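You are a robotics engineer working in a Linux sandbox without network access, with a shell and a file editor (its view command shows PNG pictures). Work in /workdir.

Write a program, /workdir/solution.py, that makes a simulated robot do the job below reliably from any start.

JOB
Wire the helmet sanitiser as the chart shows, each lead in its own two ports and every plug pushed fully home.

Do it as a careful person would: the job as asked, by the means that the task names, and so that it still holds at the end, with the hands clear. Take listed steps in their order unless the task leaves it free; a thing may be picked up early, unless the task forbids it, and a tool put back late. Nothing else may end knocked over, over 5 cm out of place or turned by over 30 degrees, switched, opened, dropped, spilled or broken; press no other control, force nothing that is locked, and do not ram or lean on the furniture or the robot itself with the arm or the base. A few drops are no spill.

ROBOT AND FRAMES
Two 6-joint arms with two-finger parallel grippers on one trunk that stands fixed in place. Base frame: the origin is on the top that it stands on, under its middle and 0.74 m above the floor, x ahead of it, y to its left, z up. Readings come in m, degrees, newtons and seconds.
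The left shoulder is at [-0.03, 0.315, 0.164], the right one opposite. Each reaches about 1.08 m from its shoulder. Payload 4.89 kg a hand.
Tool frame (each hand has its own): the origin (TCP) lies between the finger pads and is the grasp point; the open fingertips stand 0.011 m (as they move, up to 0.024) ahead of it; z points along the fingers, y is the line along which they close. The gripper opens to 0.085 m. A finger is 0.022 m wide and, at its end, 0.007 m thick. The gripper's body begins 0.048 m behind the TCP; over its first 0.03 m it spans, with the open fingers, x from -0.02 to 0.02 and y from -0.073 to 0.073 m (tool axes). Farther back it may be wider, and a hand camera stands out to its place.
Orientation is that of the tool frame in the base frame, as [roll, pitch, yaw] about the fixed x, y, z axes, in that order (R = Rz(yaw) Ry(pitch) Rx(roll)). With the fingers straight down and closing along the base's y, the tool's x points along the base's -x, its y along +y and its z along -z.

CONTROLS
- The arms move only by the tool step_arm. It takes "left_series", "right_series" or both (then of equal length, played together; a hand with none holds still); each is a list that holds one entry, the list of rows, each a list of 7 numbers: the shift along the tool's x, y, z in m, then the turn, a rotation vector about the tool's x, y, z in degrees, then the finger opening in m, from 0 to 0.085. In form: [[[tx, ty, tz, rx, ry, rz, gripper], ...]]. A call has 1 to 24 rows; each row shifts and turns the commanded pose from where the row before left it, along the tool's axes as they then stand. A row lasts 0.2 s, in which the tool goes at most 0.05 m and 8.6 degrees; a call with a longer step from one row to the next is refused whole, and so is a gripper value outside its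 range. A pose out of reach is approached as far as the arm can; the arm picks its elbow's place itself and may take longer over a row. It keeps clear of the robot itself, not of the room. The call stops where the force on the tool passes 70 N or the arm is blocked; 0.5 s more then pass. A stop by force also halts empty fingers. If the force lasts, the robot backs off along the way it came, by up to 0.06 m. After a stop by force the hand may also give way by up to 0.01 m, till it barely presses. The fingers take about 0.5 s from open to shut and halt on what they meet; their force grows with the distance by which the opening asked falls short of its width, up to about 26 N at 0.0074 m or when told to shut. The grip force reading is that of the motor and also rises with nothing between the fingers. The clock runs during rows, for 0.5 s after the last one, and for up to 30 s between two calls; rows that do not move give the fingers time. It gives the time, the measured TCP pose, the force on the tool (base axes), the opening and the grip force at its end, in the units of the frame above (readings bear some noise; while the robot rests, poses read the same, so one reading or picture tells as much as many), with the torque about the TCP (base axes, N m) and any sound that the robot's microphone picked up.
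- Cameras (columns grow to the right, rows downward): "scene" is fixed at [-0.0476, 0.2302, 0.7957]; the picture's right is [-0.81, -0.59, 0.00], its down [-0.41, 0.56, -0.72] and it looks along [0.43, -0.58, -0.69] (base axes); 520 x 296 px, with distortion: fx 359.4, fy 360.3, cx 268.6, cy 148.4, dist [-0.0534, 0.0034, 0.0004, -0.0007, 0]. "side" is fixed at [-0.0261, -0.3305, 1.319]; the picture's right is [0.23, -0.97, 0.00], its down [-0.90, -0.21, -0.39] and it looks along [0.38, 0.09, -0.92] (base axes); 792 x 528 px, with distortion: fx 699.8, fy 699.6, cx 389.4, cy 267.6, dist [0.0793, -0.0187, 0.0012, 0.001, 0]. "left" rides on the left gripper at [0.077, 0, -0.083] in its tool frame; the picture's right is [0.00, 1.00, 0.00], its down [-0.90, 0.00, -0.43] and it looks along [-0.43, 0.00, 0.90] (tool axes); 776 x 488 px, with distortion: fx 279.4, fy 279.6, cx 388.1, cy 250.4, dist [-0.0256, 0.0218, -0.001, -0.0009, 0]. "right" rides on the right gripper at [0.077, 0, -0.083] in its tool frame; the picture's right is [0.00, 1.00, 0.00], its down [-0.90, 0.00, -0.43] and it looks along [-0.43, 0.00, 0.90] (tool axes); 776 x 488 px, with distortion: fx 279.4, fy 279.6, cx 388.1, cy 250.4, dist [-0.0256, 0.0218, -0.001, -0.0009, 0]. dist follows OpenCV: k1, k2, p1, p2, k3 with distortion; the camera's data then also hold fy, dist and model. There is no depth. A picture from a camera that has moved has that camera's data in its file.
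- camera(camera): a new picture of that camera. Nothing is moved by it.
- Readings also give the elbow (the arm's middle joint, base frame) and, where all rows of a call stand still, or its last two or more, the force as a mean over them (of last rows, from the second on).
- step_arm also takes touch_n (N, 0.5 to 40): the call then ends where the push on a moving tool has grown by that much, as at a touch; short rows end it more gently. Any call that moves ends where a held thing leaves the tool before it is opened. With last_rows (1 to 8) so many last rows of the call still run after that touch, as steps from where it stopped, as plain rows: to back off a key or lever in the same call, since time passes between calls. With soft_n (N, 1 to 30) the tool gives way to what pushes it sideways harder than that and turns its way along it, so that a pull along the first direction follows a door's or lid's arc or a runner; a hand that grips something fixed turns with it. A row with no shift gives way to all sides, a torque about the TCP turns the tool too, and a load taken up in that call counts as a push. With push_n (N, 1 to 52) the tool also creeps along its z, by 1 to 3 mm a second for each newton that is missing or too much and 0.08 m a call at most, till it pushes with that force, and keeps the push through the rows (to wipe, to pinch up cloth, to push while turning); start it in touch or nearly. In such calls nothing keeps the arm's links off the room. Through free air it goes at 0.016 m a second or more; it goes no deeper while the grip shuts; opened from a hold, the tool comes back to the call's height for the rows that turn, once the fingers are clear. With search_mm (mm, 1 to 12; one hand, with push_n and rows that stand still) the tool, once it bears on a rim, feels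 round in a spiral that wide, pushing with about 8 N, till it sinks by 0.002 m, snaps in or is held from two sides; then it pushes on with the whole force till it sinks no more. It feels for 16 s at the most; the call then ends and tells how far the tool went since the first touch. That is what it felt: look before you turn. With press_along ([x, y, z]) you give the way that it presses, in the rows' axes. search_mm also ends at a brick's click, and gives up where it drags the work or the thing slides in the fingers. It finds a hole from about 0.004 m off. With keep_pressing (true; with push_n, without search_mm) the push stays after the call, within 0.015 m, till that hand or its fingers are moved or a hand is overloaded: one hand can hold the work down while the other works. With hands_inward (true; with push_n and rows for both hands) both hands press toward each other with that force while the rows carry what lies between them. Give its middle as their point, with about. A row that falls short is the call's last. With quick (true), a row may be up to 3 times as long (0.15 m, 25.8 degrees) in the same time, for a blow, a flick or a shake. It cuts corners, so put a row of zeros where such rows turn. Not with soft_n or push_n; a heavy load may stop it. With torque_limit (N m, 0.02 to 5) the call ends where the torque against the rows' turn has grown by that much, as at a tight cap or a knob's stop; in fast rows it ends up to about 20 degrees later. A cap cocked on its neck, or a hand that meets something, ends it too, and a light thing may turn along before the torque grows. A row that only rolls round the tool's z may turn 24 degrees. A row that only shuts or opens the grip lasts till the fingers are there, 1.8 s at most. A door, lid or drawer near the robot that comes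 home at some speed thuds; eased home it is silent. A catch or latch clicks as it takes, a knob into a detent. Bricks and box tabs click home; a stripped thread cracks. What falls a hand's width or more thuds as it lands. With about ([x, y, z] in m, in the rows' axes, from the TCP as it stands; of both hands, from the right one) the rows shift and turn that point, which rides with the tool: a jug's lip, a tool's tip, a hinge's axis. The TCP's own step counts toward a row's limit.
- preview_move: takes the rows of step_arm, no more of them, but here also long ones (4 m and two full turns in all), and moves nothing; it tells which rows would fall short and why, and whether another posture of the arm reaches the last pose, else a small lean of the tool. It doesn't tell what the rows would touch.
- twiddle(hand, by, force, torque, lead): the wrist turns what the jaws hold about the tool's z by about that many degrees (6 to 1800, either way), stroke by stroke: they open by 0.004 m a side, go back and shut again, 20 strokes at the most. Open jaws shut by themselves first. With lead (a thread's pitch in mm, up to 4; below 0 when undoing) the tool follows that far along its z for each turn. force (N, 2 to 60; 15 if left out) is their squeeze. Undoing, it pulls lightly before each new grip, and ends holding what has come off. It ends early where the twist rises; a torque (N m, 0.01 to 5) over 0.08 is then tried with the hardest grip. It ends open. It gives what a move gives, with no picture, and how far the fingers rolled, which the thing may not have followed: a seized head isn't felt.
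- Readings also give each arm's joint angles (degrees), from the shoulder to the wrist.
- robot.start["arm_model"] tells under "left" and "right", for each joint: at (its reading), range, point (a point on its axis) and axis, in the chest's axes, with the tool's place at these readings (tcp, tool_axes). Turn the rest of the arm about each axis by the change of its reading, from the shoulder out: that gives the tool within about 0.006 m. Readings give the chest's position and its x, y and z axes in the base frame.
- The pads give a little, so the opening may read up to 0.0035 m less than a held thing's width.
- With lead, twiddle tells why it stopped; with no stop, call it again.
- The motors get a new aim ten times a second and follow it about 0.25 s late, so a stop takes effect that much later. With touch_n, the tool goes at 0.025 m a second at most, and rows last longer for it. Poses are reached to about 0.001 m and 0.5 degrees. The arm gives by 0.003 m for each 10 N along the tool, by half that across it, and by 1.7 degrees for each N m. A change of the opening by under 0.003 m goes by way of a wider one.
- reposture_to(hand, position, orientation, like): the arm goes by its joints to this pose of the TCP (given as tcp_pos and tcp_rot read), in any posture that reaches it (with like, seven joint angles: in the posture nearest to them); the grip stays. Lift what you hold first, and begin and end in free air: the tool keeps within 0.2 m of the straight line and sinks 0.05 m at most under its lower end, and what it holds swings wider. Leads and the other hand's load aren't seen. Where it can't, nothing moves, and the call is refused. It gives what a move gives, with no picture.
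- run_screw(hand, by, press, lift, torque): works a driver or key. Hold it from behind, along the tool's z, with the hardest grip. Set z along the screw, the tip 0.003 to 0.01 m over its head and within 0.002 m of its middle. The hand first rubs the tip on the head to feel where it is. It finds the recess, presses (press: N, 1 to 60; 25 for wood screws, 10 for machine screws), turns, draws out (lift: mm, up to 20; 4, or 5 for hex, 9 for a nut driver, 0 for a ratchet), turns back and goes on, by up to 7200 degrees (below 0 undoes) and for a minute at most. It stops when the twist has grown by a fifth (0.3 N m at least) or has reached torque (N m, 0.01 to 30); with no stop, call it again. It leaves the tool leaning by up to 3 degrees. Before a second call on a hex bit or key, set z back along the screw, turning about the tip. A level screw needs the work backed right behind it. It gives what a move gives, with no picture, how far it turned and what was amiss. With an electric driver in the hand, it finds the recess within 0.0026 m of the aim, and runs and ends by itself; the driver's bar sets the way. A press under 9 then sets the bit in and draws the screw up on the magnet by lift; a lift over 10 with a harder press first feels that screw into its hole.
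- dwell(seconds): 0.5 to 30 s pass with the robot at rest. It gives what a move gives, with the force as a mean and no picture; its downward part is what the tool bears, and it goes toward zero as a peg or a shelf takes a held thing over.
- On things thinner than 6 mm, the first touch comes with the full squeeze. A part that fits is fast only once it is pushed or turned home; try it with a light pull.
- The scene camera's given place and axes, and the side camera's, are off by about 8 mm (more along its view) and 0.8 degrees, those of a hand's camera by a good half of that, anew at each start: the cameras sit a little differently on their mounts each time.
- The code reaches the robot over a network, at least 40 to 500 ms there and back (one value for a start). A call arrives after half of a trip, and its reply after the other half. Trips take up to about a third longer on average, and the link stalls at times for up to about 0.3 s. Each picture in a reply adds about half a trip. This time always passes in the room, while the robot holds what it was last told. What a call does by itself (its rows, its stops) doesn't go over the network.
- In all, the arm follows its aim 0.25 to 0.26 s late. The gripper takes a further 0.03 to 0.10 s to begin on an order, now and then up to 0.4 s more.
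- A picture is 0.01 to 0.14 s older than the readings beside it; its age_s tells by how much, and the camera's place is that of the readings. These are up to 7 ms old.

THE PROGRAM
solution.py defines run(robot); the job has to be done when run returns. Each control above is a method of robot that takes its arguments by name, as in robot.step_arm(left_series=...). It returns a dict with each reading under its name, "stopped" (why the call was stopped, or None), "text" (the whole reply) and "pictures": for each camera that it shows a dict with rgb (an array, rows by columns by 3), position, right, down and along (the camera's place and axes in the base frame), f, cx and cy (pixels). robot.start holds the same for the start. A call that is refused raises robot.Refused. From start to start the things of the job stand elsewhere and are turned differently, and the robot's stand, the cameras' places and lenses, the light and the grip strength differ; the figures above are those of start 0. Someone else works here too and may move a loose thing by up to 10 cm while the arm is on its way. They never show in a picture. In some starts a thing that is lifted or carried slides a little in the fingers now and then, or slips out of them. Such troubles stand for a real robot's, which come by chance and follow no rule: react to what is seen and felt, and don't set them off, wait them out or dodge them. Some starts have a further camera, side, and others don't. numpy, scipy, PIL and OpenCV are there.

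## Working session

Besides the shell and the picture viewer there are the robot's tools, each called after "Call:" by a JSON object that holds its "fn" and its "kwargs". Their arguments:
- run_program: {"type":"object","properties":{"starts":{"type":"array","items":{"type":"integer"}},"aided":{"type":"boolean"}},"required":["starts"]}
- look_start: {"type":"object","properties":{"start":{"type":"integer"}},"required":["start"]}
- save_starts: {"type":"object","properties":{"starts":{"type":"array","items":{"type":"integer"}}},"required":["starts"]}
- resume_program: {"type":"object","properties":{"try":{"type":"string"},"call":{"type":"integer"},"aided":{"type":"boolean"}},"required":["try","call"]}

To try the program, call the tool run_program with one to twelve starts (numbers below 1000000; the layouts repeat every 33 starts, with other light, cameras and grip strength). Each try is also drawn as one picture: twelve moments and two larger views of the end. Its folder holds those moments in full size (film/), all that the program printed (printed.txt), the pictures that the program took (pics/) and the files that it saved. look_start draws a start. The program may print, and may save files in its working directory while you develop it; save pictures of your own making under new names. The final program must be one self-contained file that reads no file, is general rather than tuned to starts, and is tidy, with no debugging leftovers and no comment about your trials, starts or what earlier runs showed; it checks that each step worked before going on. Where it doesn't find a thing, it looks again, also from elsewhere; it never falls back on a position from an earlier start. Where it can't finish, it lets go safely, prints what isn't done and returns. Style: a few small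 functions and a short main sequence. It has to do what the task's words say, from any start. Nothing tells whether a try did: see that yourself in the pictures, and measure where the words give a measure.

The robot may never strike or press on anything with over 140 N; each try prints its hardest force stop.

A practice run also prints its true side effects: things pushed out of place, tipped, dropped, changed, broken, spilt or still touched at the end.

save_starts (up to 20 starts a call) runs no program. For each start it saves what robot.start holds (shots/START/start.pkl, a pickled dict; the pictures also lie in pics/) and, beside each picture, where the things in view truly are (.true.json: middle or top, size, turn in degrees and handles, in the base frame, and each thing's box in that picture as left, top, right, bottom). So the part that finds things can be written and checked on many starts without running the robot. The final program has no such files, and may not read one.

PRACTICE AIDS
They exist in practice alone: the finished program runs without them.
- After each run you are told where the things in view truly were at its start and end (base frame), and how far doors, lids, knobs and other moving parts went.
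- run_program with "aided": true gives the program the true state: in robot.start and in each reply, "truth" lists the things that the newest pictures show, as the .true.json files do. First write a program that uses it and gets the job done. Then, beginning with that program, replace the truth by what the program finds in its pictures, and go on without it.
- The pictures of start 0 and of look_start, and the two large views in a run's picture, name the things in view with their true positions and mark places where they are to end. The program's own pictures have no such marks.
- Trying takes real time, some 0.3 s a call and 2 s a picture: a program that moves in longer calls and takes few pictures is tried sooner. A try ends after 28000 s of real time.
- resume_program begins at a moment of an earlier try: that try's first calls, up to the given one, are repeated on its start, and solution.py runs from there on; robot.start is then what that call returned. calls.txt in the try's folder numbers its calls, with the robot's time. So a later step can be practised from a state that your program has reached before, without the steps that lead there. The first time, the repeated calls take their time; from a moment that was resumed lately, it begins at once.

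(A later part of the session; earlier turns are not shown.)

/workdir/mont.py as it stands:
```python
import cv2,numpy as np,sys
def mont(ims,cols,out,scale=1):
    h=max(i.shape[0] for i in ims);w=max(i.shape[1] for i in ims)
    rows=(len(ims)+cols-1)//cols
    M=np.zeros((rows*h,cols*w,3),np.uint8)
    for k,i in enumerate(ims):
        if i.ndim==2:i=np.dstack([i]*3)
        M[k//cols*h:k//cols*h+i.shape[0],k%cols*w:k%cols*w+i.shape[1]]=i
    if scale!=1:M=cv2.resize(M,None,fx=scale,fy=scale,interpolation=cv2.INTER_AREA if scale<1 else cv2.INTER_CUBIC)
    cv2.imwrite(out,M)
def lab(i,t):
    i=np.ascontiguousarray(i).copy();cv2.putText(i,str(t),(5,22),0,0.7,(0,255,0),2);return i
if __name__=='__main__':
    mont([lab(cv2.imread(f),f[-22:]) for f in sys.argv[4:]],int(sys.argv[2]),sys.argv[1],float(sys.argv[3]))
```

View /workdir/v/a.png

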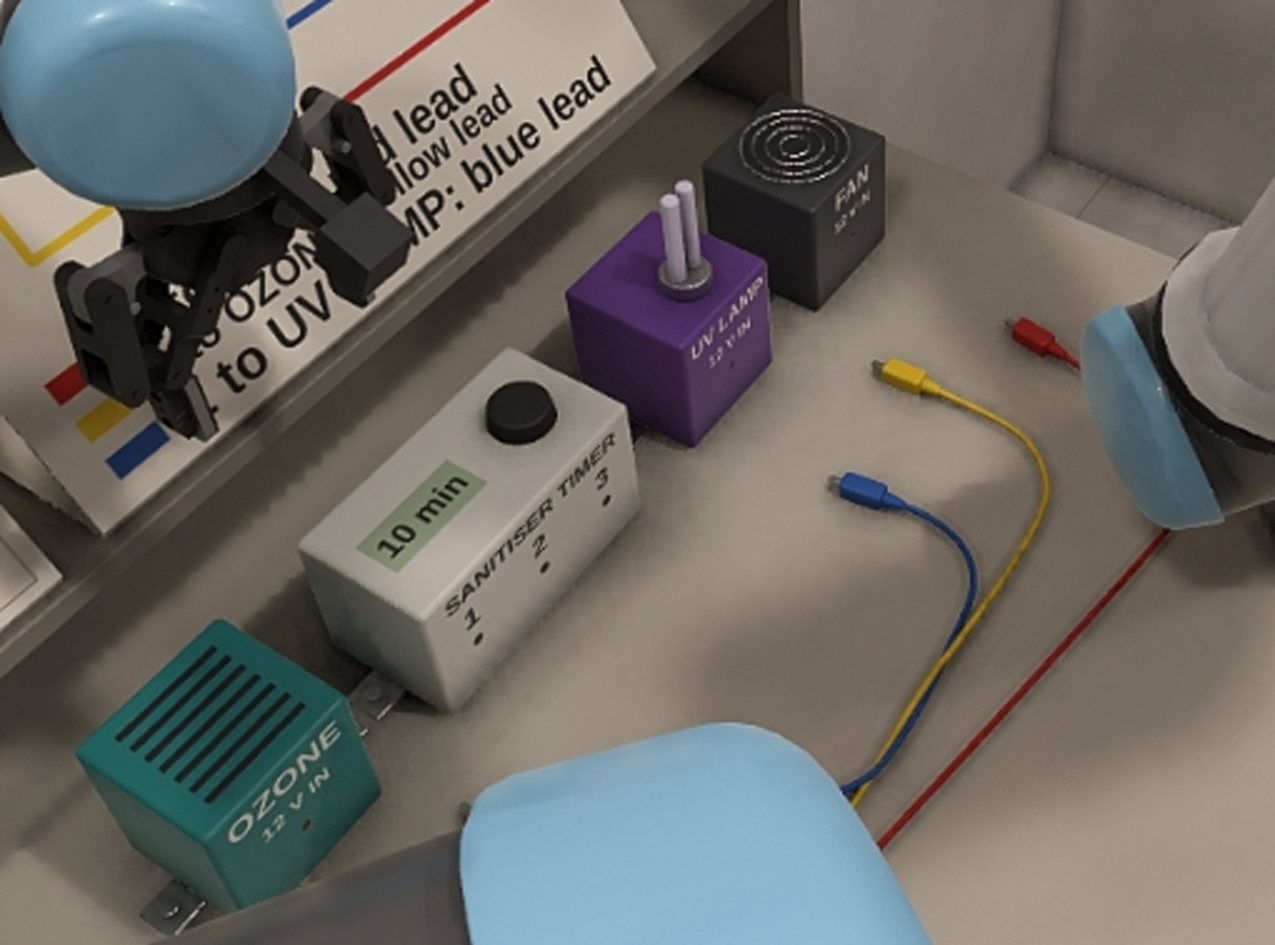

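```bash
cd /workdir; cat > base0.py <<'E'
import numpy as np, cv2, pickle, time
from scipy.spatial.transform import Rotation as Rot
np.set_printoptions(precision=4,suppress=True,linewidth=200)
def tool(yaw=0,tilt=0,roll=0):
    return Rot.from_euler('z',yaw,degrees=True).as_matrix()@Rot.from_euler('x',roll,degrees=True).as_matrix()@Rot.from_euler('y',-tilt,degrees=True).as_matrix()@np.diag([-1.,1,-1])
LOG=[]
class Arm:
    def __init__(s,robot,name):
        s.robot=robot;s.name=name;s.take(robot.start);s.grip=min(0.085,s.r[name+'_opening'])
    def take(s,r):
        s.r=r;s.p=np.array(r[s.name+'_tcp_pos']);s.R=Rot.from_euler('xyz',r[s.name+'_tcp_rot'],degrees=True).as_matrix()
        s.f=np.array(r[s.name+'_force'])
    def step(s,rows,**k):
        t=time.time()
        r=s.robot.step_arm(**{s.name+'_series':[[[float(x) for x in w] for w in rows]]},**k);s.take(r)
        print(s.name,len(rows),k,'clk',r['clock'],'p',s.p,r[s.name+'_tcp_rot'],'f',s.f,'o',r[s.name+'_opening'],r[s.name+'_finger_force'],'stop',r['stopped'],{a:b for a,b in r.items() if not a.startswith(('left_','right_','chest')) and a not in('text','pictures','truth','clock','stopped')},'%.1fs'%(time.time()-t))
        return r
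    def go(s,p,R=None,grip=None,v=0.04,w=8,**k):
        if R is None:R=s.R
        if grip is not None:s.grip=grip
        d=np.array(p)-s.p;rv=Rot.from_matrix(s.R.T@R).as_rotvec(degrees=True)
        n=int(max(1,np.ceil(np.linalg.norm(d)/v),np.ceil(np.linalg.norm(rv)/w)))
        rows=[[*((s.R@Rot.from_rotvec(rv*i/n,degrees=True).as_matrix()).T@d/n),*(rv/n),s.grip] for i in range(n)]
        for i in range(0,n,24):
            r=s.step(rows[i:i+24],**k)
            if r['stopped']:break
        print('   err',(s.p-p)*1000,Rot.from_matrix(s.R@R.T).as_rotvec(degrees=True))
        return r
    def look(s,tag=''):
        r=s.robot.camera(camera=s.name)
        LOG.append(dict(tag=tag,hand=s.name,pic=r['pictures'][s.name],p=s.p,R=s.R,truth=r.get('truth'),q=s.r[s.name+'_joint angles'],o=s.r[s.name+'_opening']))
        pickle.dump(LOG,open('log.pkl','wb'))
        return r
E
cat base0.py > solution.py; cat >> solution.py <<'E'
def run(robot):
    L=Arm(robot,'left');R=Arm(robot,'right')
    r=L.go([0.33,-0.1,0.2],tool(0,15))
    print(r['text'],list(r),list(r['pictures']))
    r=L.look();print(r['text'],list(r));print(r['truth'])
    L.go([0.33,-0.1,0.2],tool(0,15))
    L.go([0.33,-0.1,0.2],tool(0,15))
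    L.go([0.37,-0.15,0.08],tool(0,25));r=L.look();print([t['name'] for t in r['truth']])
    L.go([0.39,-0.15,0.05],tool(0,30));L.look()
    L.go([0.39,0.02,0.05],tool(0,30));L.look()
    L.go([0.372,-0.013,0.04],tool(0,0));L.look()
    L.go([0.40,-0.013,0.03],tool(0,0));L.look()
    L.go([0.372,-0.013,0.12],tool(0,0))
    L.go([0.35,0.0,0.12],tool(-80,0))
    L.go([0.35,0.0,0.035],tool(-80,20),grip=0.05);L.look()
    L.go([0.35,0.0,0.2],tool(-80,20))
    L.go([0.35,0.2,0.3],tool(0,0))
    R.go([0.38,-0.45,0.15],tool(0,15));R.look()
    R.go([0.39,-0.47,0.05],tool(0,25));R.look()
    R.go([0.39,-0.34,0.05],tool(0,25));R.look()
    robot.camera(camera='side');robot.camera(camera='scene')
    print(robot.preview_move(right_series=[[[0.2,0,0,0,0,0,0.085]]]))
E
```

```text
(no output)
```

Call:
{"fn": "run_program", "kwargs": {"starts": [0], "aided": true}}

```text
start 0: the program ran to its end; ended at 24 s after 29 calls; force stops 0; side effects: none; picture: runs/003_start0/film.png
truly, at the start (base frame, m): red lead middle [0.251, -0.245, 0.003]; red plug middle [0.372, -0.013, 0.007], turned 91.0 degrees; red plug middle [0.38, -0.473, 0.007], turned 91.0 degrees; yellow lead middle [0.298, -0.233, 0.003]; yellow plug middle [0.376, -0.066, 0.007], turned 90.0 degrees; yellow plug middle [0.41, -0.393, 0.007], turned 93.0 degrees; blue lead middle [0.297, -0.204, 0.005]; blue plug middle [0.373, -0.109, 0.007], turned 86.0 degrees; blue plug middle [0.364, -0.305, 0.007], turned 89.0 degrees; wiring chart middle [0.642, -0.202, 0.303], turned -91.0 degrees; worn pad middle [0.355, 0.152, 0.021], turned -90.0 degrees; pad board middle [0.355, 0.152, 0.004], turned -90.0 degrees; polisher leaflet middle [0.641, 0.25, 0.303], turned -90.0 degrees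; spindle thumb nut middle [0.38, 0.3, 0.109], turned -90.0 degrees; clamp flange middle [0.38, 0.3, 0.097], turned -90.0 degrees; new pad middle [0.38, 0.3, 0.081], turned -90.0 degrees
truly, at the end (base frame, m): red lead middle [0.251, -0.245, 0.003]; red plug middle [0.372, -0.013, 0.007], turned 91.0 degrees; red plug middle [0.38, -0.473, 0.007], turned 91.0 degrees; yellow lead middle [0.298, -0.233, 0.003]; yellow plug middle [0.376, -0.066, 0.007], turned 90.0 degrees; yellow plug middle [0.41, -0.393, 0.007], turned 93.0 degrees; blue lead middle [0.297, -0.204, 0.005]; blue plug middle [0.373, -0.109, 0.007], turned 86.0 degrees; blue plug middle [0.364, -0.305, 0.007], turned 89.0 degrees; spindle thumb nut middle [0.38, 0.3, 0.109], turned -90.0 degrees; clamp flange middle [0.38, 0.3, 0.097], turned -90.0 degrees; new pad middle [0.38, 0.3, 0.081], turned -90.0 degrees; worn pad middle [0.355, 0.152, 0.021], turned -90.0 degrees; polisher leaflet middle [0.641, 0.25, 0.303], turned -90.0 degrees; spindle polisher middle [0.38, 0.3, 0.058], turned -90.0 degrees; pad board middle [0.355, 0.152, 0.004], turned -90.0 degrees
 robot's body; short by 0.2 m and 0.0 degrees; no clear posture reaches the last pose from here)", 'truth': [{'name': 'red lead', 'centre': [0.251, -0.245, 0.003], 'corners': [[0.243, -0.03, 0.002], [0.25, -0.46, 0.002], [0.357, -0.473, 0.007], [0.349, -0.013, 0.007]], 'top_z': 0.007}, {'name': 'red plug', 'centre': [0.372, -0.013, 0.007], 'size': [0.014, 0.014, 0.05], 'yaw': 91.0, 'tilt': 90, 'foot_top_z': [0.0, 0.014]}, {'name': 'red plug', 'centre': [0.38, -0.473, 0.007], 'size': [0.014, 0.014, 0.05], 'yaw': 91.0, 'tilt': 90, 'foot_top_z': [0.0, 0.014]}, {'name': 'yellow lead', 'centre': [0.298, -0.233, 0.003], 'corners': [[0.278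, -0.085, 0.002], [0.313, -0.384, 0.002], [0.387, -0.394, 0.007], [0.354, -0.066, 0.007]], 'top_z': 0.007}, {'name': 'yellow plug', 'centre': [0.376, -0.066, 0.007], 'size': [0.014, 0.014, 0.05], 'yaw': 90.0, 'tilt': 90, 'foot_top_z': [0.0, 0.014]}, {'name': 'yellow plug', 'centre': [0.41, -0.393, 0.007], 'size': [0.014, 0.014, 0.05], 'yaw': 93.0, 'tilt': 90, 'foot_top_z': [0.0, 0.014]}, {'name': 'blue lead', 'centre': [0.297, -0.204, 0.005], 'corners': [[0.292, -0.29, 0.005], [0.341, -0.305, 0.007], [0.351, -0.107, 0.007], [0.301, -0.117, 0.002]], 'top_z': 0.007}, {'name': 'blue plug', 'centre': [0.373, -0.109, 0.007], 'size': [0.014, 0.014, 0.05], 'yaw': 86.0, 'tilt': 90, 'foot_top_z': [0.0, 0.014]}, {'name': 'blue plug', 'centre': [0.364, -0.305, 0.007], 'size': [0.014, 0.014, 0.05], 'yaw': 89.0, 'tilt': 90, 'foot_top_z': [0.0, 0.014]}, {'name': 'spindle thumb nut', 'centre': [0.38, 0.3, 0.109], 'size': [0.032, 0.032, 0.014], 'yaw': -90.0, 'tilt': 0, 'foot_top_z': [0.102, 0.116]}, {'name': 'clamp flange', 'centre': [0.38, 0.3, 0.097], 'size': [0.036, 0.036, 0.009], 'yaw': -90.0, 'tilt': 0, 'foot_top_z': [0.093, 0.102]}, {'name': 'new pad', 'centre': [0.38, 0.3, 0.081], 'size': [0.052, 0.052, 0.025], 'yaw': -90.0, 'tilt': 0, 'foot_top_z': [0.068, 0.093]}, {'name': 'worn pad', 'centre': [0.355, 0.152, 0.021], 'size': [0.052, 0.052, 0.025], 'yaw': -90.0, 'tilt': 0, 'foot_top_z': [0.008, 0.033]}, {'name': 'polisher leaflet', 'centre': [0.641, 0.25, 0.303], 'size': [0.42, 0.193, 0.265], 'yaw': -90.0, 'tilt': 0, 'foot_top_z': [0.17, 0.435]}, {'name': 'spindle polisher', 'centre': [0.38, 0.3, 0.058], 'size': [0.13, 0.13, 0.116], 'yaw': -90.0, 'tilt': 0, 'foot_top_z': [0.0, 0.116]}, {'name': 'pad board', 'centre': [0.355, 0.152, 0.004], 'size': [0.1, 0.1, 0.008], 'yaw': -90.0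, 'tilt': 0, 'foot_top_z': [0.0, 0.008]}], 'pictures': {}}
```

```bash
cd /workdir/runs/003_start0; ls . pics film; cut -c1-600 printed.txt; cut -c1-150 calls.txt | head -5
```

```text
.:
calls.txt
film
film.png
log.pkl
pics
printed.txt
solution.py

film:
00_0s.png
01_5s.png
02_5s.png
03_11s.png
04_11s.png
05_16s.png
06_16s.png
07_22s.png
08_22s.png
09_24s.png
10_24s.png
11_24s.png

pics:
000_left.json
000_left.png
000_right.json
000_right.png
000_scene.json
000_scene.png
000_side.json
000_side.png
002_left.json
002_left.png
006_left.json
006_left.png
009_left.json
009_left.png
011_left.json
011_left.png
013_left.json
013_left.png
015_left.json
015_left.png
020_left.json
020_left.png
025_right.json
025_right.png
028_right.json
028_right.png
030_right.json
030_right.png
031_side.json
031_side.png
032_scene.json
032_scene.png
left 4 {} clk 1.4 p [ 0.3305 -0.1003  0.2015] [-180.0, 15.1, 180.0] f [-0.1 -0.4 -0.4] o 0.085 0.1 stop None {"left joints allow a turn about the tool's z of": [220.0, -120.0]} 1.3s
   err [ 0.5 -0.3  1.5] [-0.  -0.1 -0. ]
clock: 1.4
left_tcp_pos: [0.3305, -0.1003, 0.2015]
left_tcp_rot: [-180.0, 15.1, 180.0]
left_force: [-0.1, -0.4, -0.4]
left_torque: [0.0, 0.03, 0.0]
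left_opening: 0.085
left_finger_force: 0.1
left_joint angles: [54.4, 11.8, 0.0, 102.3, 123.1, 102.2, 53.4]
left_elbow: [0.105, 0.3455, 0.5827]
right_tcp_pos: [0.4244, -0.4771, 0.3456]
right_tcp_rot: [-180.0, 0.0, 180.0]
right_force: [0.2, -0.6, -0.1]
right_torque: [-0.03, -0.02, -0.01]
right_opening: 0.0852
right_finger_force: 0.1
right_joint angles: [-30.2, -20.3, 0.0, 106.6, 86.3, 90.0, -30.2]
right_elbow: [-0.0654, -0.3401, 0.5629]
left joints allow a turn about the tool's z of: [220.0, -120.0]
chest position: [-0.0001, -0.0, 0.164]
chest axes: [[1.0, 0.0, 0.0], [0.0, 1.0, 0.0], [0.0, 0.0, 1.0]] ['stopped', 'text', 'clock', 'left_tcp_pos', 'left_tcp_rot', 'left_force', 'left_torque', 'left_opening', 'left_finger_force', 'left_joint angles', 'left_elbow', 'right_tcp_pos', 'right_tcp_rot', 'right_force', 'right_torque', 'right_opening', 'right_finger_force', 'right_joint angles', 'right_elbow', "left joints allow a turn about the tool's z of", 'chest position', 'chest axes', 'truth', 'pictures'] []
taken ['stopped', 'text', 'taken', 'truth', 'pictures']
[{'name': 'red lead', 'centre': [0.251, -0.245, 0.003], 'corners': [[0.243, -0.03, 0.002], [0.25, -0.46, 0.002], [0.357, -0.473, 0.007], [0.349, -0.013, 0.007]], 'top_z': 0.007}, {'name': 'red plug', 'centre': [0.372, -0.013, 0.007], 'size': [0.014, 0.014, 0.05], 'yaw': 91.0, 'tilt': 90, 'foot_top_z': [0.0, 0.014]}, {'name': 'red plug', 'centre': [0.38, -0.473, 0.007], 'size': [0.014, 0.014, 0.05], 'yaw': 91.0, 'tilt': 90, 'foot_top_z': [0.0, 0.014]}, {'name': 'yellow lead', 'centre': [0.298, -0.233, 0.003], 'corners': [[0.278, -0.085, 0.002], [0.313, -0.384, 0.002], [0.387, -0.394, 0.007], [0
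left 1 {} clk 2.3 p [ 0.3306 -0.1002  0.1991] [-180.0, 15.1, 180.0] f [ 1.2  0.3 -0.1] o 0.085 0.0 stop None {"left joints allow a turn about the tool's z of": [220.0, -120.0]} 0.7s
   err [ 0.6 -0.2 -0.9] [-0.  -0.1 -0. ]
left 1 {} clk 3.1 p [ 0.329  -0.0999  0.1993] [-180.0, 15.1, 180.0] f [ 0.5 -0.7  0.2] o 0.085 0.0 stop None {"left joints allow a turn about the tool's z of": [220.0, -120.0]} 0.8s
   err [-1.   0.1 -0.7] [-0.  -0.1 -0. ]
left 4 {} clk 4.4 p [ 0.3699 -0.148   0.0804] [179.8, 24.7, -179.9] f [-1.  -0.8 -0.4] o 0.085 0.1 stop None {"left joints allow a turn about the tool's z of": [230.0, -120.0]} 1.3s
   err [-0.1  2.   0.4] [0.1812 0.3002 0.184 ]
['red lead', 'red plug', 'red plug', 'yellow lead', 'yellow plug', 'yellow plug', 'blue lead', 'blue plug', 'blue plug', 'worn pad', 'pad board', 'wiring chart', 'new pad', 'clamp flange', 'spindle thumb nut']
left 1 {} clk 5.3 p [ 0.391  -0.149   0.0504] [-179.9, 30.0, -179.8] f [ 0.3  0.5 -0.3] o 0.085 0.0 stop None {"left joints allow a turn about the tool's z of": [220.0, -120.0]} 1.0s
   err [1.  1.  0.4] [-0.0866 -0.0002  0.15  ]
left 5 {} clk 7.0 p [0.3911 0.0179 0.0478] [-179.6, 29.9, 179.9] f [ 0.8 -0.4  0.5] o 0.085 0.0 stop None {"left joints allow a turn about the tool's z of": [210.0, -130.0]} 1.5s
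   err [ 1.1 -2.1 -2.2] [-0.3465  0.1003 -0.2997]
left 4 {} clk 8.5 p [ 0.3704 -0.0132  0.0404] [179.8, 0.5, 179.9] f [-0.1  0.  -0.2] o 0.085 0.0 stop None {"left joints allow a turn about the tool's z of": [210.0, -130.0]} 1.2s
   err [-1.6 -0.2  0.4] [ 0.1996 -0.5002 -0.0991]
left 1 {} clk 9.4 p [ 0.4007 -0.013   0.0296] [179.7, -0.4, 179.8] f [ 0.3  0.7 -1.3] o 0.085 0.0 stop None {"left joints allow a turn about the tool's z of": [210.0, -130.0]} 0.9s
   err [ 0.7  0.  -0.4] [ 0.3007  0.3995 -0.201 ]
left 3 {} clk 10.7 p [ 0.3723 -0.0144  0.1206] [-179.8, 0.2, -179.6] f [-0.4  0.1 -0.7] o 0.085 0.1 stop None {"left joints allow a turn about the tool's z of": [210.0, -130.0]} 1.2s
   err [ 0.3 -1.4  0.6] [-0.1993 -0.2007  0.3997]
left 11 {} clk 13.4 p [0.349  0.0015 0.1195] [-179.7, 0.4, 99.8] f [ 0.1  0.4 -0.2] o 0.085 0.0 stop None {"left joints allow a turn about the tool's z of": [130.0, -210.0]} 3.2s
   err [-1.   1.5 -0.5] [-0.4456  0.2268 -0.201 ]
left 3 {} clk 14.6 p [0.3504 0.0006 0.0346] [-179.9, 19.5, 100.0] f [-0.4  0.6 -0.2] o 0.0504 0.0 stop None {"left joints allow a turn about the tool's z of": [130.0, -220.0]} 1.2s
   err [ 0.4  0.6 -0.4] [ 0.4761  0.1795 -0.0338]
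left 5 {} clk 16.5 p [0.3496 0.0002 0.2015] [179.6, 20.1, 100.1] f [0.9 0.3 0.2] o 0.0504 0.1 stop None {"left joints allow a turn about the tool's z of": [130.0, -220.0]} 1.6s
   err [-0.4  0.2  1.5] [-0.0329 -0.3874  0.2371]
left 11 {} clk 19.2 p [0.3515 0.2002 0.2984] [-179.6, 0.0, 180.0] f [ 0.2  1.  -0.7] o 0.0504 0.0 stop None {"left joints allow a turn about the tool's z of": [190.0, -160.0]} 3.1s
   err [ 1.5  0.2 -1.6] [-0.4  0.  -0. ]
right 6 {} clk 21.0 p [ 0.3779 -0.4516  0.1502] [180.0, 14.7, -179.8] f [-0.7  0.2  0.3] o 0.0852 0.1 stop None {"right joints allow a turn about the tool's z of": [210.0, -130.0]} 1.7s
   err [-2.1 -1.6  0.2] [-0.0005  0.3     0.2   ]
right 3 {} clk 22.3 p [ 0.389  -0.4656  0.0792] [-179.9, 22.2, 179.9] f [-0.5  0.4 -0.1] o 0.0852 0.1 stop None {'right hand out of reach, approached as far as the arm can': "row 3 (row 3: the arm would meet the robot's body; short by 0.029 m and 3.0 degrees)", "right joints allow a turn about the tool's z of": [210.0, -130.0]} 1.3s
   err [-1.   4.4 29.2] [-0.0892  2.8001 -0.14  ]
right 4 {} clk 23.2 p [ 0.3889 -0.4656  0.0792] [-179.9, 22.2, 179.8] f [ 0.7 -0.1  0.6] o 0.0852 0.1 stop None {'right hand out of reach, approached as far as the arm can': "row 1 (row 1: the arm would meet the robot's body; short by 0.033 m and 1.0 degrees)", "right joints allow a turn about the tool's z of": [210.0, -130.0]} 0.9s
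   err [  -1.1 -125.6   29.2] [-0.0868  2.8002 -0.24  ]
{'stopped': None, 'text': "right hand would fall short: row 1 (row 1: the arm would meet the robot's body; short by 0.2 m and 0.0 degrees; no clear posture reaches the last pose from here)", 'right hand would fall short': "row 1 (row 1: the arm would meet the robot's body; short by 0.2 m and 0.0 degrees; no clear posture reaches the last pose from here)", 'truth': [{'name': 'red lead', 'centre': [0.251, -0.245, 0.003], 'corners': [[0.243, -0.03, 0.002], [0.25, -0.46, 0.002], [0.357, -0.473, 0.007], [0.349, -0.013, 0.007]], 'top_z': 0.007}, {'name': 'red plug', 'centre': [0.372, -0.013, 0.007],
1 1.4 s step_arm
2 1.5 s camera
3 2.3 s step_arm
4 3.1 s step_arm
5 4.4 s step_arm
```

View /workdir/runs/003_start0/film.png

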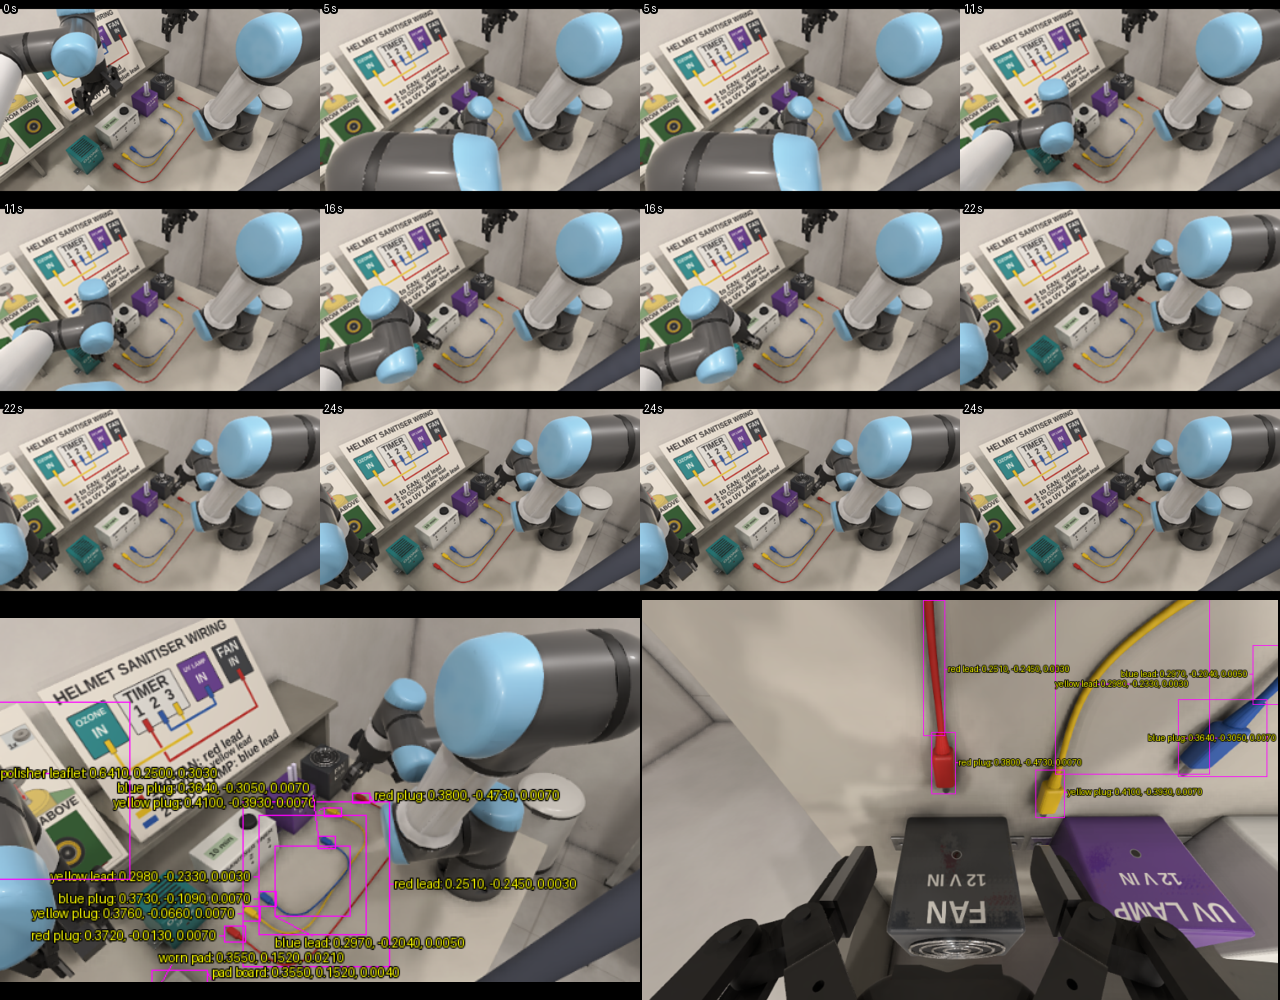

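```bash
cd /workdir; P=runs/003_start0/pics; python3 mont.py v/a.png 2 1 $P/002_left.png $P/006_left.png $P/009_left.png $P/011_left.png $P/015_left.png $P/020_left.png $P/025_right.png $P/028_right.png
```

```text
(no output)
```

View /workdir/v/a.png

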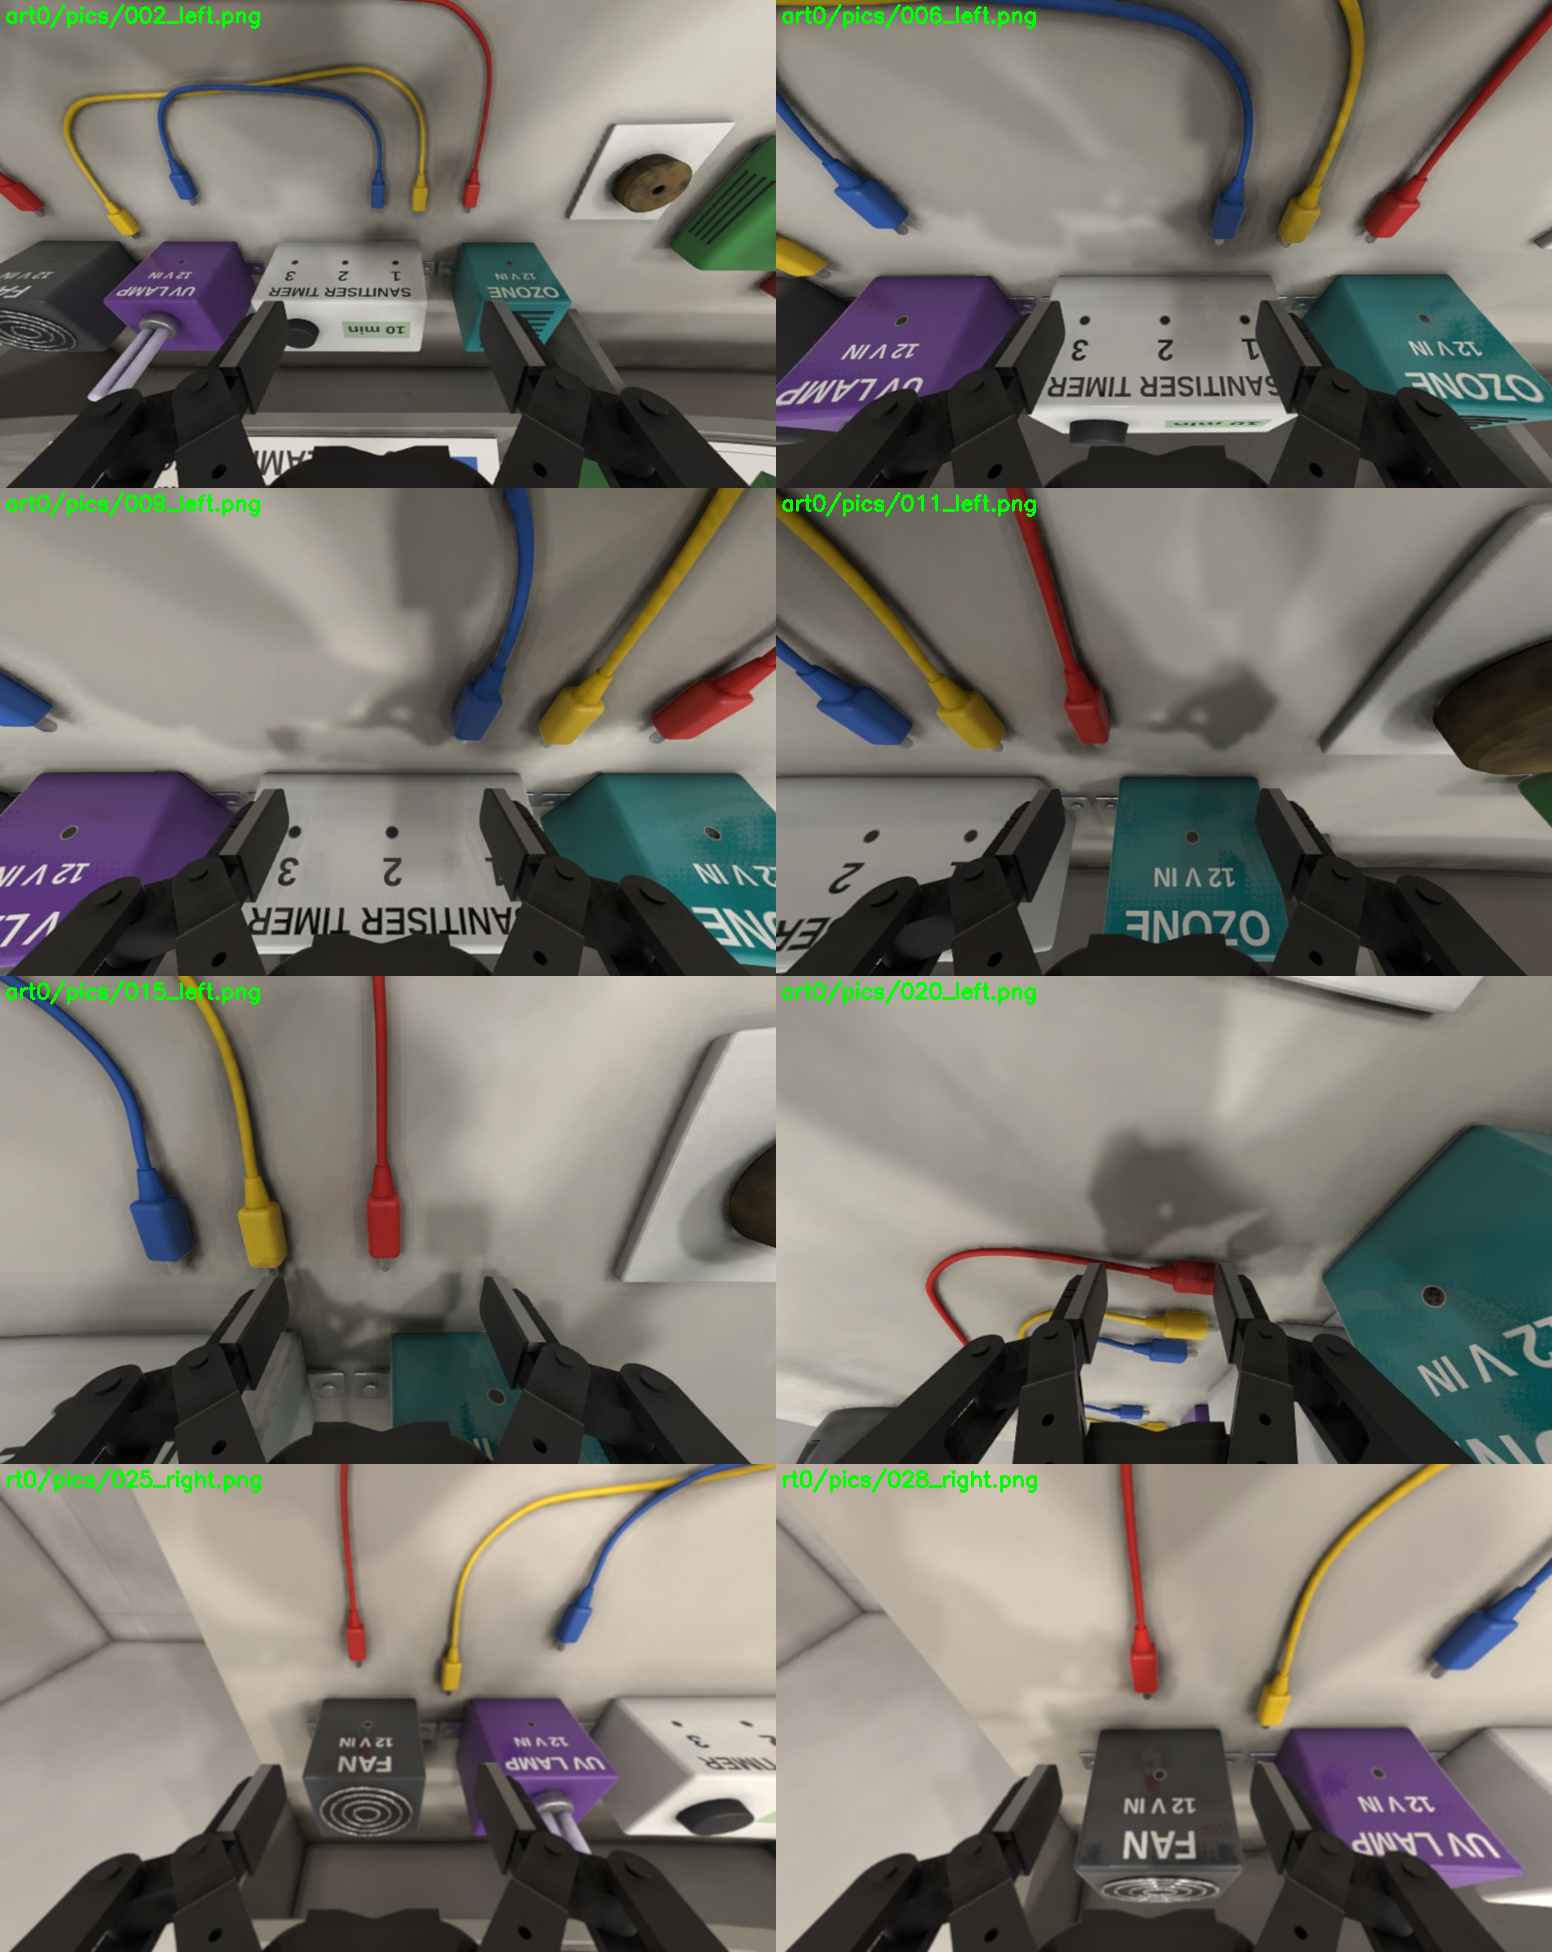

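```bash
cd /workdir; python3 -c "
import pickle,numpy as np
from scipy.spatial.transform import Rotation as Ro
np.set_printoptions(precision=2,suppress=True,linewidth=200)
L=pickle.load(open('runs/003_start0/log.pkl','rb'))
st=pickle.load(open('shots/0/start.pkl','rb'))
def fk(m,q):
    p=np.array(m['tcp']);R=np.array(m['tool_axes']).T
    for i in range(6,-1,-1):
        Q=Ro.from_rotvec(np.array(m['axis'][i])*(q[i]-m['at'][i]),degrees=True).as_matrix()
        p=Q@(p-m['point'][i])+m['point'][i];R=Q@R
    return p+[0,0,0.164],R
for l in L:
    p=l['pic'];C=np.c_[p['right'],p['down'],p['along']]
    pf,Rf=fk(st['arm_model'][l['hand']],l['q'])
    print(l['hand'],l['p']*1000,l['R'].T@(p['position']-l['p'])*1000,(p['position']-l['p']-l['R']@[.077,0,-.083])*1000,Ro.from_matrix(l['R'].T@C).as_euler('xyz',degrees=True),(pf-l['p'])*1000,p['age_s'],l['q'])
"
python3 -c "
from mont import *
ims=[lab(cv2.imread(f'shots/{s}/pics/000_{c}.png')[250:,150:630],s) for s in range(12) for c in ('left','right')]
mont(ims,4,f'v/h.png',0.8)
"
```

```text
left [ 330.5 -100.3  201.5] [ 78.34  -0.7  -81.63] [-0.94 -0.7  -1.68] [-25.55  -0.03  90.11] [0.12 0.07 0.47] 0.127 [54.4, 11.8, 0.0, 102.3, 123.1, 102.2, 53.4]
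left [ 369.9 -148.    80.4] [ 78.46  -0.73 -81.66] [-0.76 -0.73 -1.83] [-25.53  -0.05  89.93] [ 0.04 -0.18 -0.04] 0.118 [57.1, 28.4, 0.0, 103.5, 145.8, 110.7, 54.6]
left [ 391.  -149.    50.4] [ 77.99  -0.36 -82.32] [-0.52 -0.37 -1.08] [-25.45  -0.06  89.95] [0.55 0.34 0.11] 0.129 [56.9, 33.1, 0.0, 104.6, 155.2, 114.7, 53.2]
left [391.1  17.9  47.8] [ 77.81  -0.96 -82.34] [-0.38 -0.97 -0.97] [-25.42   0.08  89.94] [0.15 0.15 0.07] 0.115 [45.0, 20.5, 0.0, 130.4, 173.3, 110.3, 40.7]
left [370.4 -13.2  40.4] [ 77.59  -0.55 -81.88] [-0.58 -0.55 -1.12] [-25.46  -0.05  89.98] [ 0.07  0.55 -0.38] 0.126 [40.0, 19.7, 0.0, 116.4, 136.3, 90.5, 39.9]
left [400.7 -13.   29.6] [ 77.57  -0.84 -81.67] [-0.58 -0.83 -1.33] [-25.53  -0.09  89.9 ] [-0.03  0.38 -0.38] 0.114 [37.7, 22.9, 0.0, 113.4, 135.8, 90.0, 37.5]
left [350.4   0.6  34.6] [ 76.72  -0.97 -81.59] [-0.83 -0.89 -1.24] [-25.5    0.06  89.89] [ 0.13 -0.37  0.61] 0.109 [33.1, 15.6, 0.0, 132.7, 161.9, 75.9, -45.2]
right [ 377.9 -451.6  150.2] [ 77.14  -1.87 -83.92] [-0.36 -1.87  0.86] [-25.49   0.02  89.91] [-0.3  -0.29 -0.05] 0.132 [-38.4, -34.2, 0.0, 146.9, 124.3, 80.9, -37.7]
right [ 389.  -465.6   79.2] [ 77.07  -1.83 -83.73] [-0.35 -1.82  0.65] [-25.42   0.    89.95] [-0.3  0.1 -0.2] 0.119 [-44.4, -23.8, 0.0, 158.9, 151.4, 74.8, -42.1]
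right [ 388.9 -465.6   79.2] [ 77.07  -1.91 -83.72] [-0.35 -1.9   0.65] [-25.44   0.03  89.89] [ 0.04 -0.14  0.08] 0.118 [-44.4, -23.8, 0.0, 158.9, 151.5, 74.8, -42.0]
```

View /workdir/v/h.png

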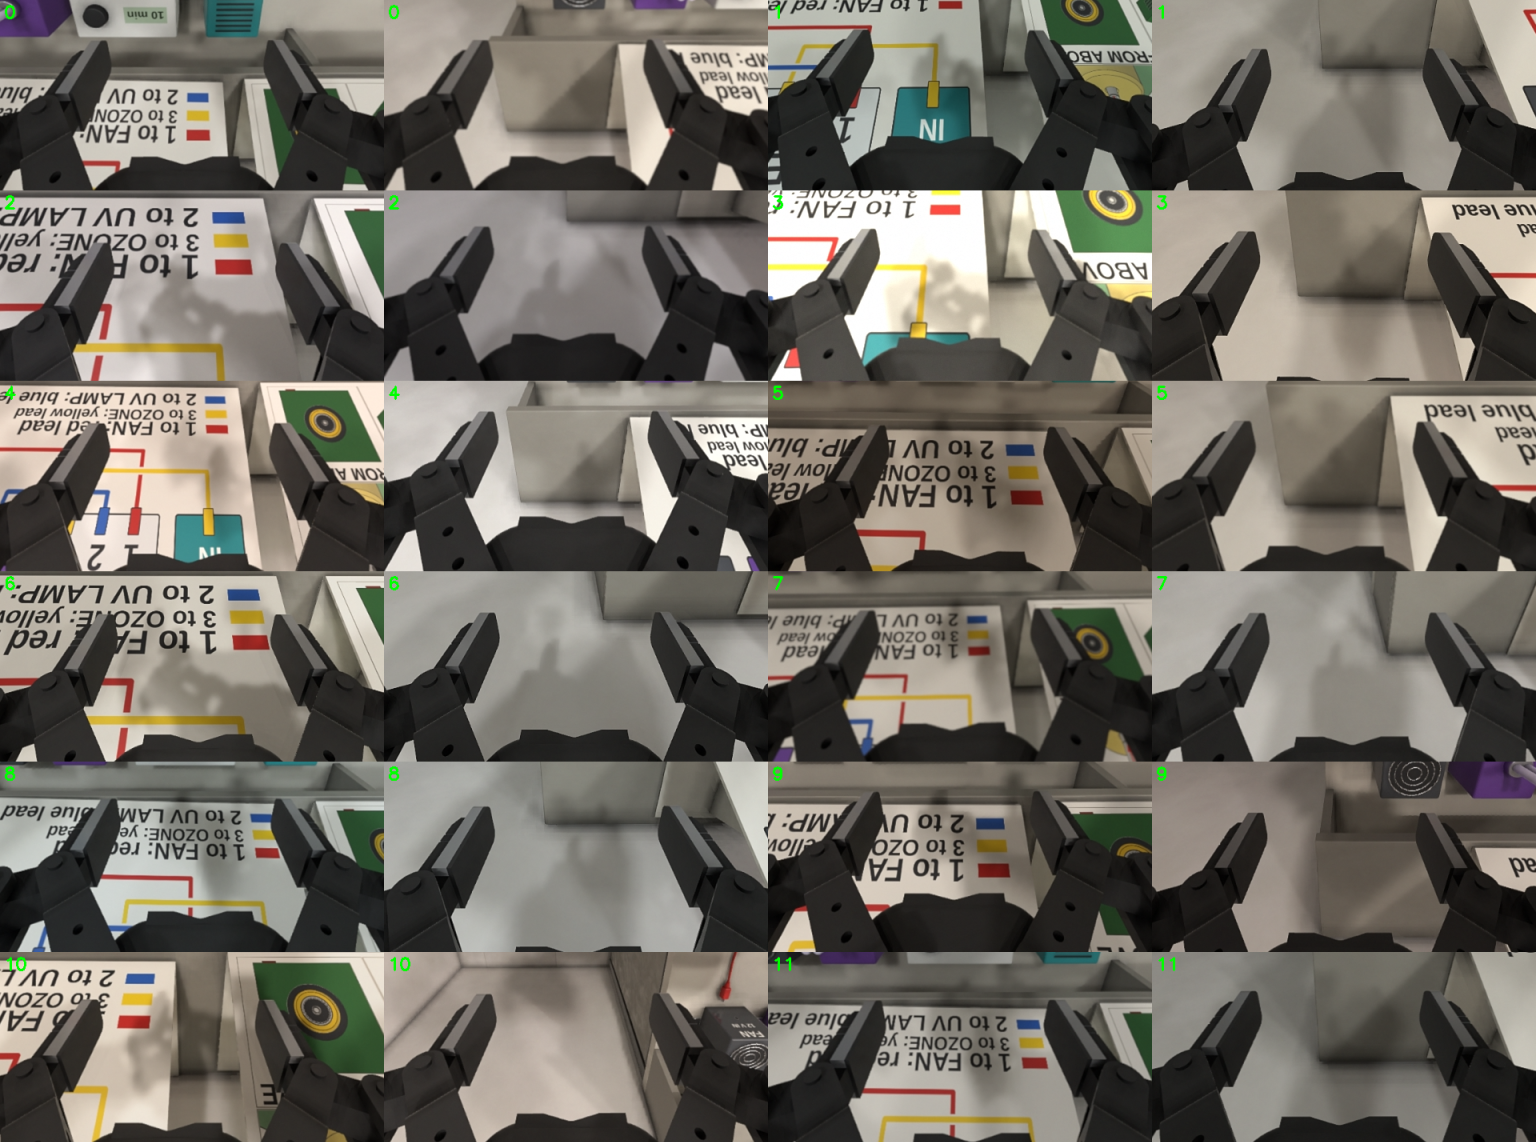

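```bash
cd /workdir; cat > ba0.py <<'E'
import pickle,numpy as np,cv2
from scipy.spatial.transform import Rotation as Ro
from scipy.optimize import least_squares
np.set_printoptions(precision=2,suppress=True,linewidth=200)
L=pickle.load(open('runs/003_start0/log.pkl','rb'))
obs={0:{'uv':(181,262),3:(294,262),2:(345,262),1:(395,262),'oz':(509,263)},
1:{'uv':(125,320),3:(309,320),2:(389,320),1:(469,320),'oz':(648,318)},
2:{'uv':(69,344),3:(295,344),2:(392,344),'oz':(712,345)},
3:{2:(95,348),1:(195,348),'oz':(416,349)},
4:{},5:{'oz':(495,420)},6:{'oz':(658,319)}}
def cen(rgb,uv,r):
    g=rgb.astype(float).max(2);u,v=uv
    for _ in range(5):
        Y,X=np.mgrid[:g.shape[0],:g.shape[1]];d=np.hypot(X-u,Y-v)
        bg=np.median(g[(d>r)&(d<r+3)]);lo=np.percentile(g[d<r/2],30)
        w=np.clip(((bg-g)/(bg-lo)-0.25)/0.5,0,1)*(d<r);u,v=(w*X).sum()/w.sum(),(w*Y).sum()/w.sum()
    return np.array([u,v])
O=[(i,k,cen(L[i]['pic']['rgb'],uv,[5,8,11,11,11,11,14][i])) for i in obs for k,uv in obs[i].items()]
def proj(p,m,X):
    C=np.c_[p['right'],p['down'],p['along']];t=p['position']+C@m[:3];C=C@Ro.from_rotvec(m[3:6]).as_matrix()
    K=np.array([[p['f'],0,p['cx']],[0,p['fy'],p['cy']],[0,0,1]])
    return cv2.projectPoints((np.atleast_2d(X)-t)@C,np.zeros(3),np.zeros(3),K,p['dist'])[0][:,0]
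names=['oz',1,2,3,'uv']
x0=np.r_[np.zeros(6),np.array([[.45,y,.035] for y in (.03,-.1,-.15,-.2,-.3)]).ravel()]
def res(x):return np.concatenate([proj(L[i]['pic'],x[:6],x[6+3*names.index(k):][:3])[0]-uv for i,k,uv in O])
s=least_squares(res,x0,x_scale=1e-3,loss='soft_l1',f_scale=0.2)
if __name__=='__main__':
  print(s.x[:3]*1000,np.degrees(s.x[3:6]));print(s.x[6:].reshape(-1,3)*1000)
  for o,r in zip(O,s.fun.reshape(-1,2)):print(o[:2],r,end=';')
  from mont import *
  ims=[]
  def rect(i,o,a,b,w,h,res):
    V,U=np.mgrid[:h,:w];X=np.array(o)+U.reshape(-1,1)*res*np.array(a)+V.reshape(-1,1)*res*np.array(b)
    uv=proj(L[i]['pic'],s.x[:6],X).reshape(h,w,2).astype(np.float32)
    return cv2.remap(L[i]['pic']['rgb'][...,::-1],uv,None,cv2.INTER_CUBIC)
  for i in (0,1):
    im=rect(i,[s.x[12],0.1,0.11],[0,-1,0],[0,0,-1],1300,250,0.0005)
    for y in range(0,1300,20):im[:6+6*(y%100==0),y]=(0,255,0)
    for z in range(0,250,20):im[z,::10]=(0,255,0)
    ims.append(im)
  a=cv2.resize(L[5]['pic']['rgb'][170:310,220:420,::-1],None,fx=3.5,fy=3.5,interpolation=cv2.INTER_CUBIC)
  b=cv2.resize(L[6]['pic']['rgb'][270:410,330:500,::-1],None,fx=3.5,fy=3.5,interpolation=cv2.INTER_CUBIC)
  c=np.hstack([a,b]);c=np.pad(c,((0,0),(0,1300-c.shape[1]),(0,0)))
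  cv2.imwrite('v/a.png',np.vstack(ims+[c]))
E
python3 ba0.py
```

```text
[ 2.36  1.37 -3.5 ] [0.08 0.49 0.02]
[[ 438.42   35.84   40.23]
 [ 440.99  -88.78   39.26]
 [ 441.39 -143.7    39.05]
 [ 441.73 -199.59   38.2 ]
 [ 439.63 -322.13   39.63]]
(0, 'uv') [0.43 0.09];(0, 3) [-0.29  0.04];(0, 2) [0.2  0.06];(0, 1) [ 0.04 -0.32];(0, 'oz') [ 0.1  -1.97];(1, 'uv') [-0.01  0.15];(1, 3) [-0.19 -0.19];(1, 2) [0.46 0.85];(1, 1) [-0.04  0.98];(1, 'oz') [0.91 1.05];(2, 'uv') [-0.08 -0.16];(2, 3) [5.88 0.1 ];(2, 2) [-0.33 -0.49];(2, 'oz') [-1.68 -0.44];(3, 2) [-0.05 -0.01];(3, 1) [ 0.01 -0.08];(3, 'oz') [-0.24 -0.06];(5, 'oz') [1.48 0.16];(6, 'oz') [-0.06  0.01];
```

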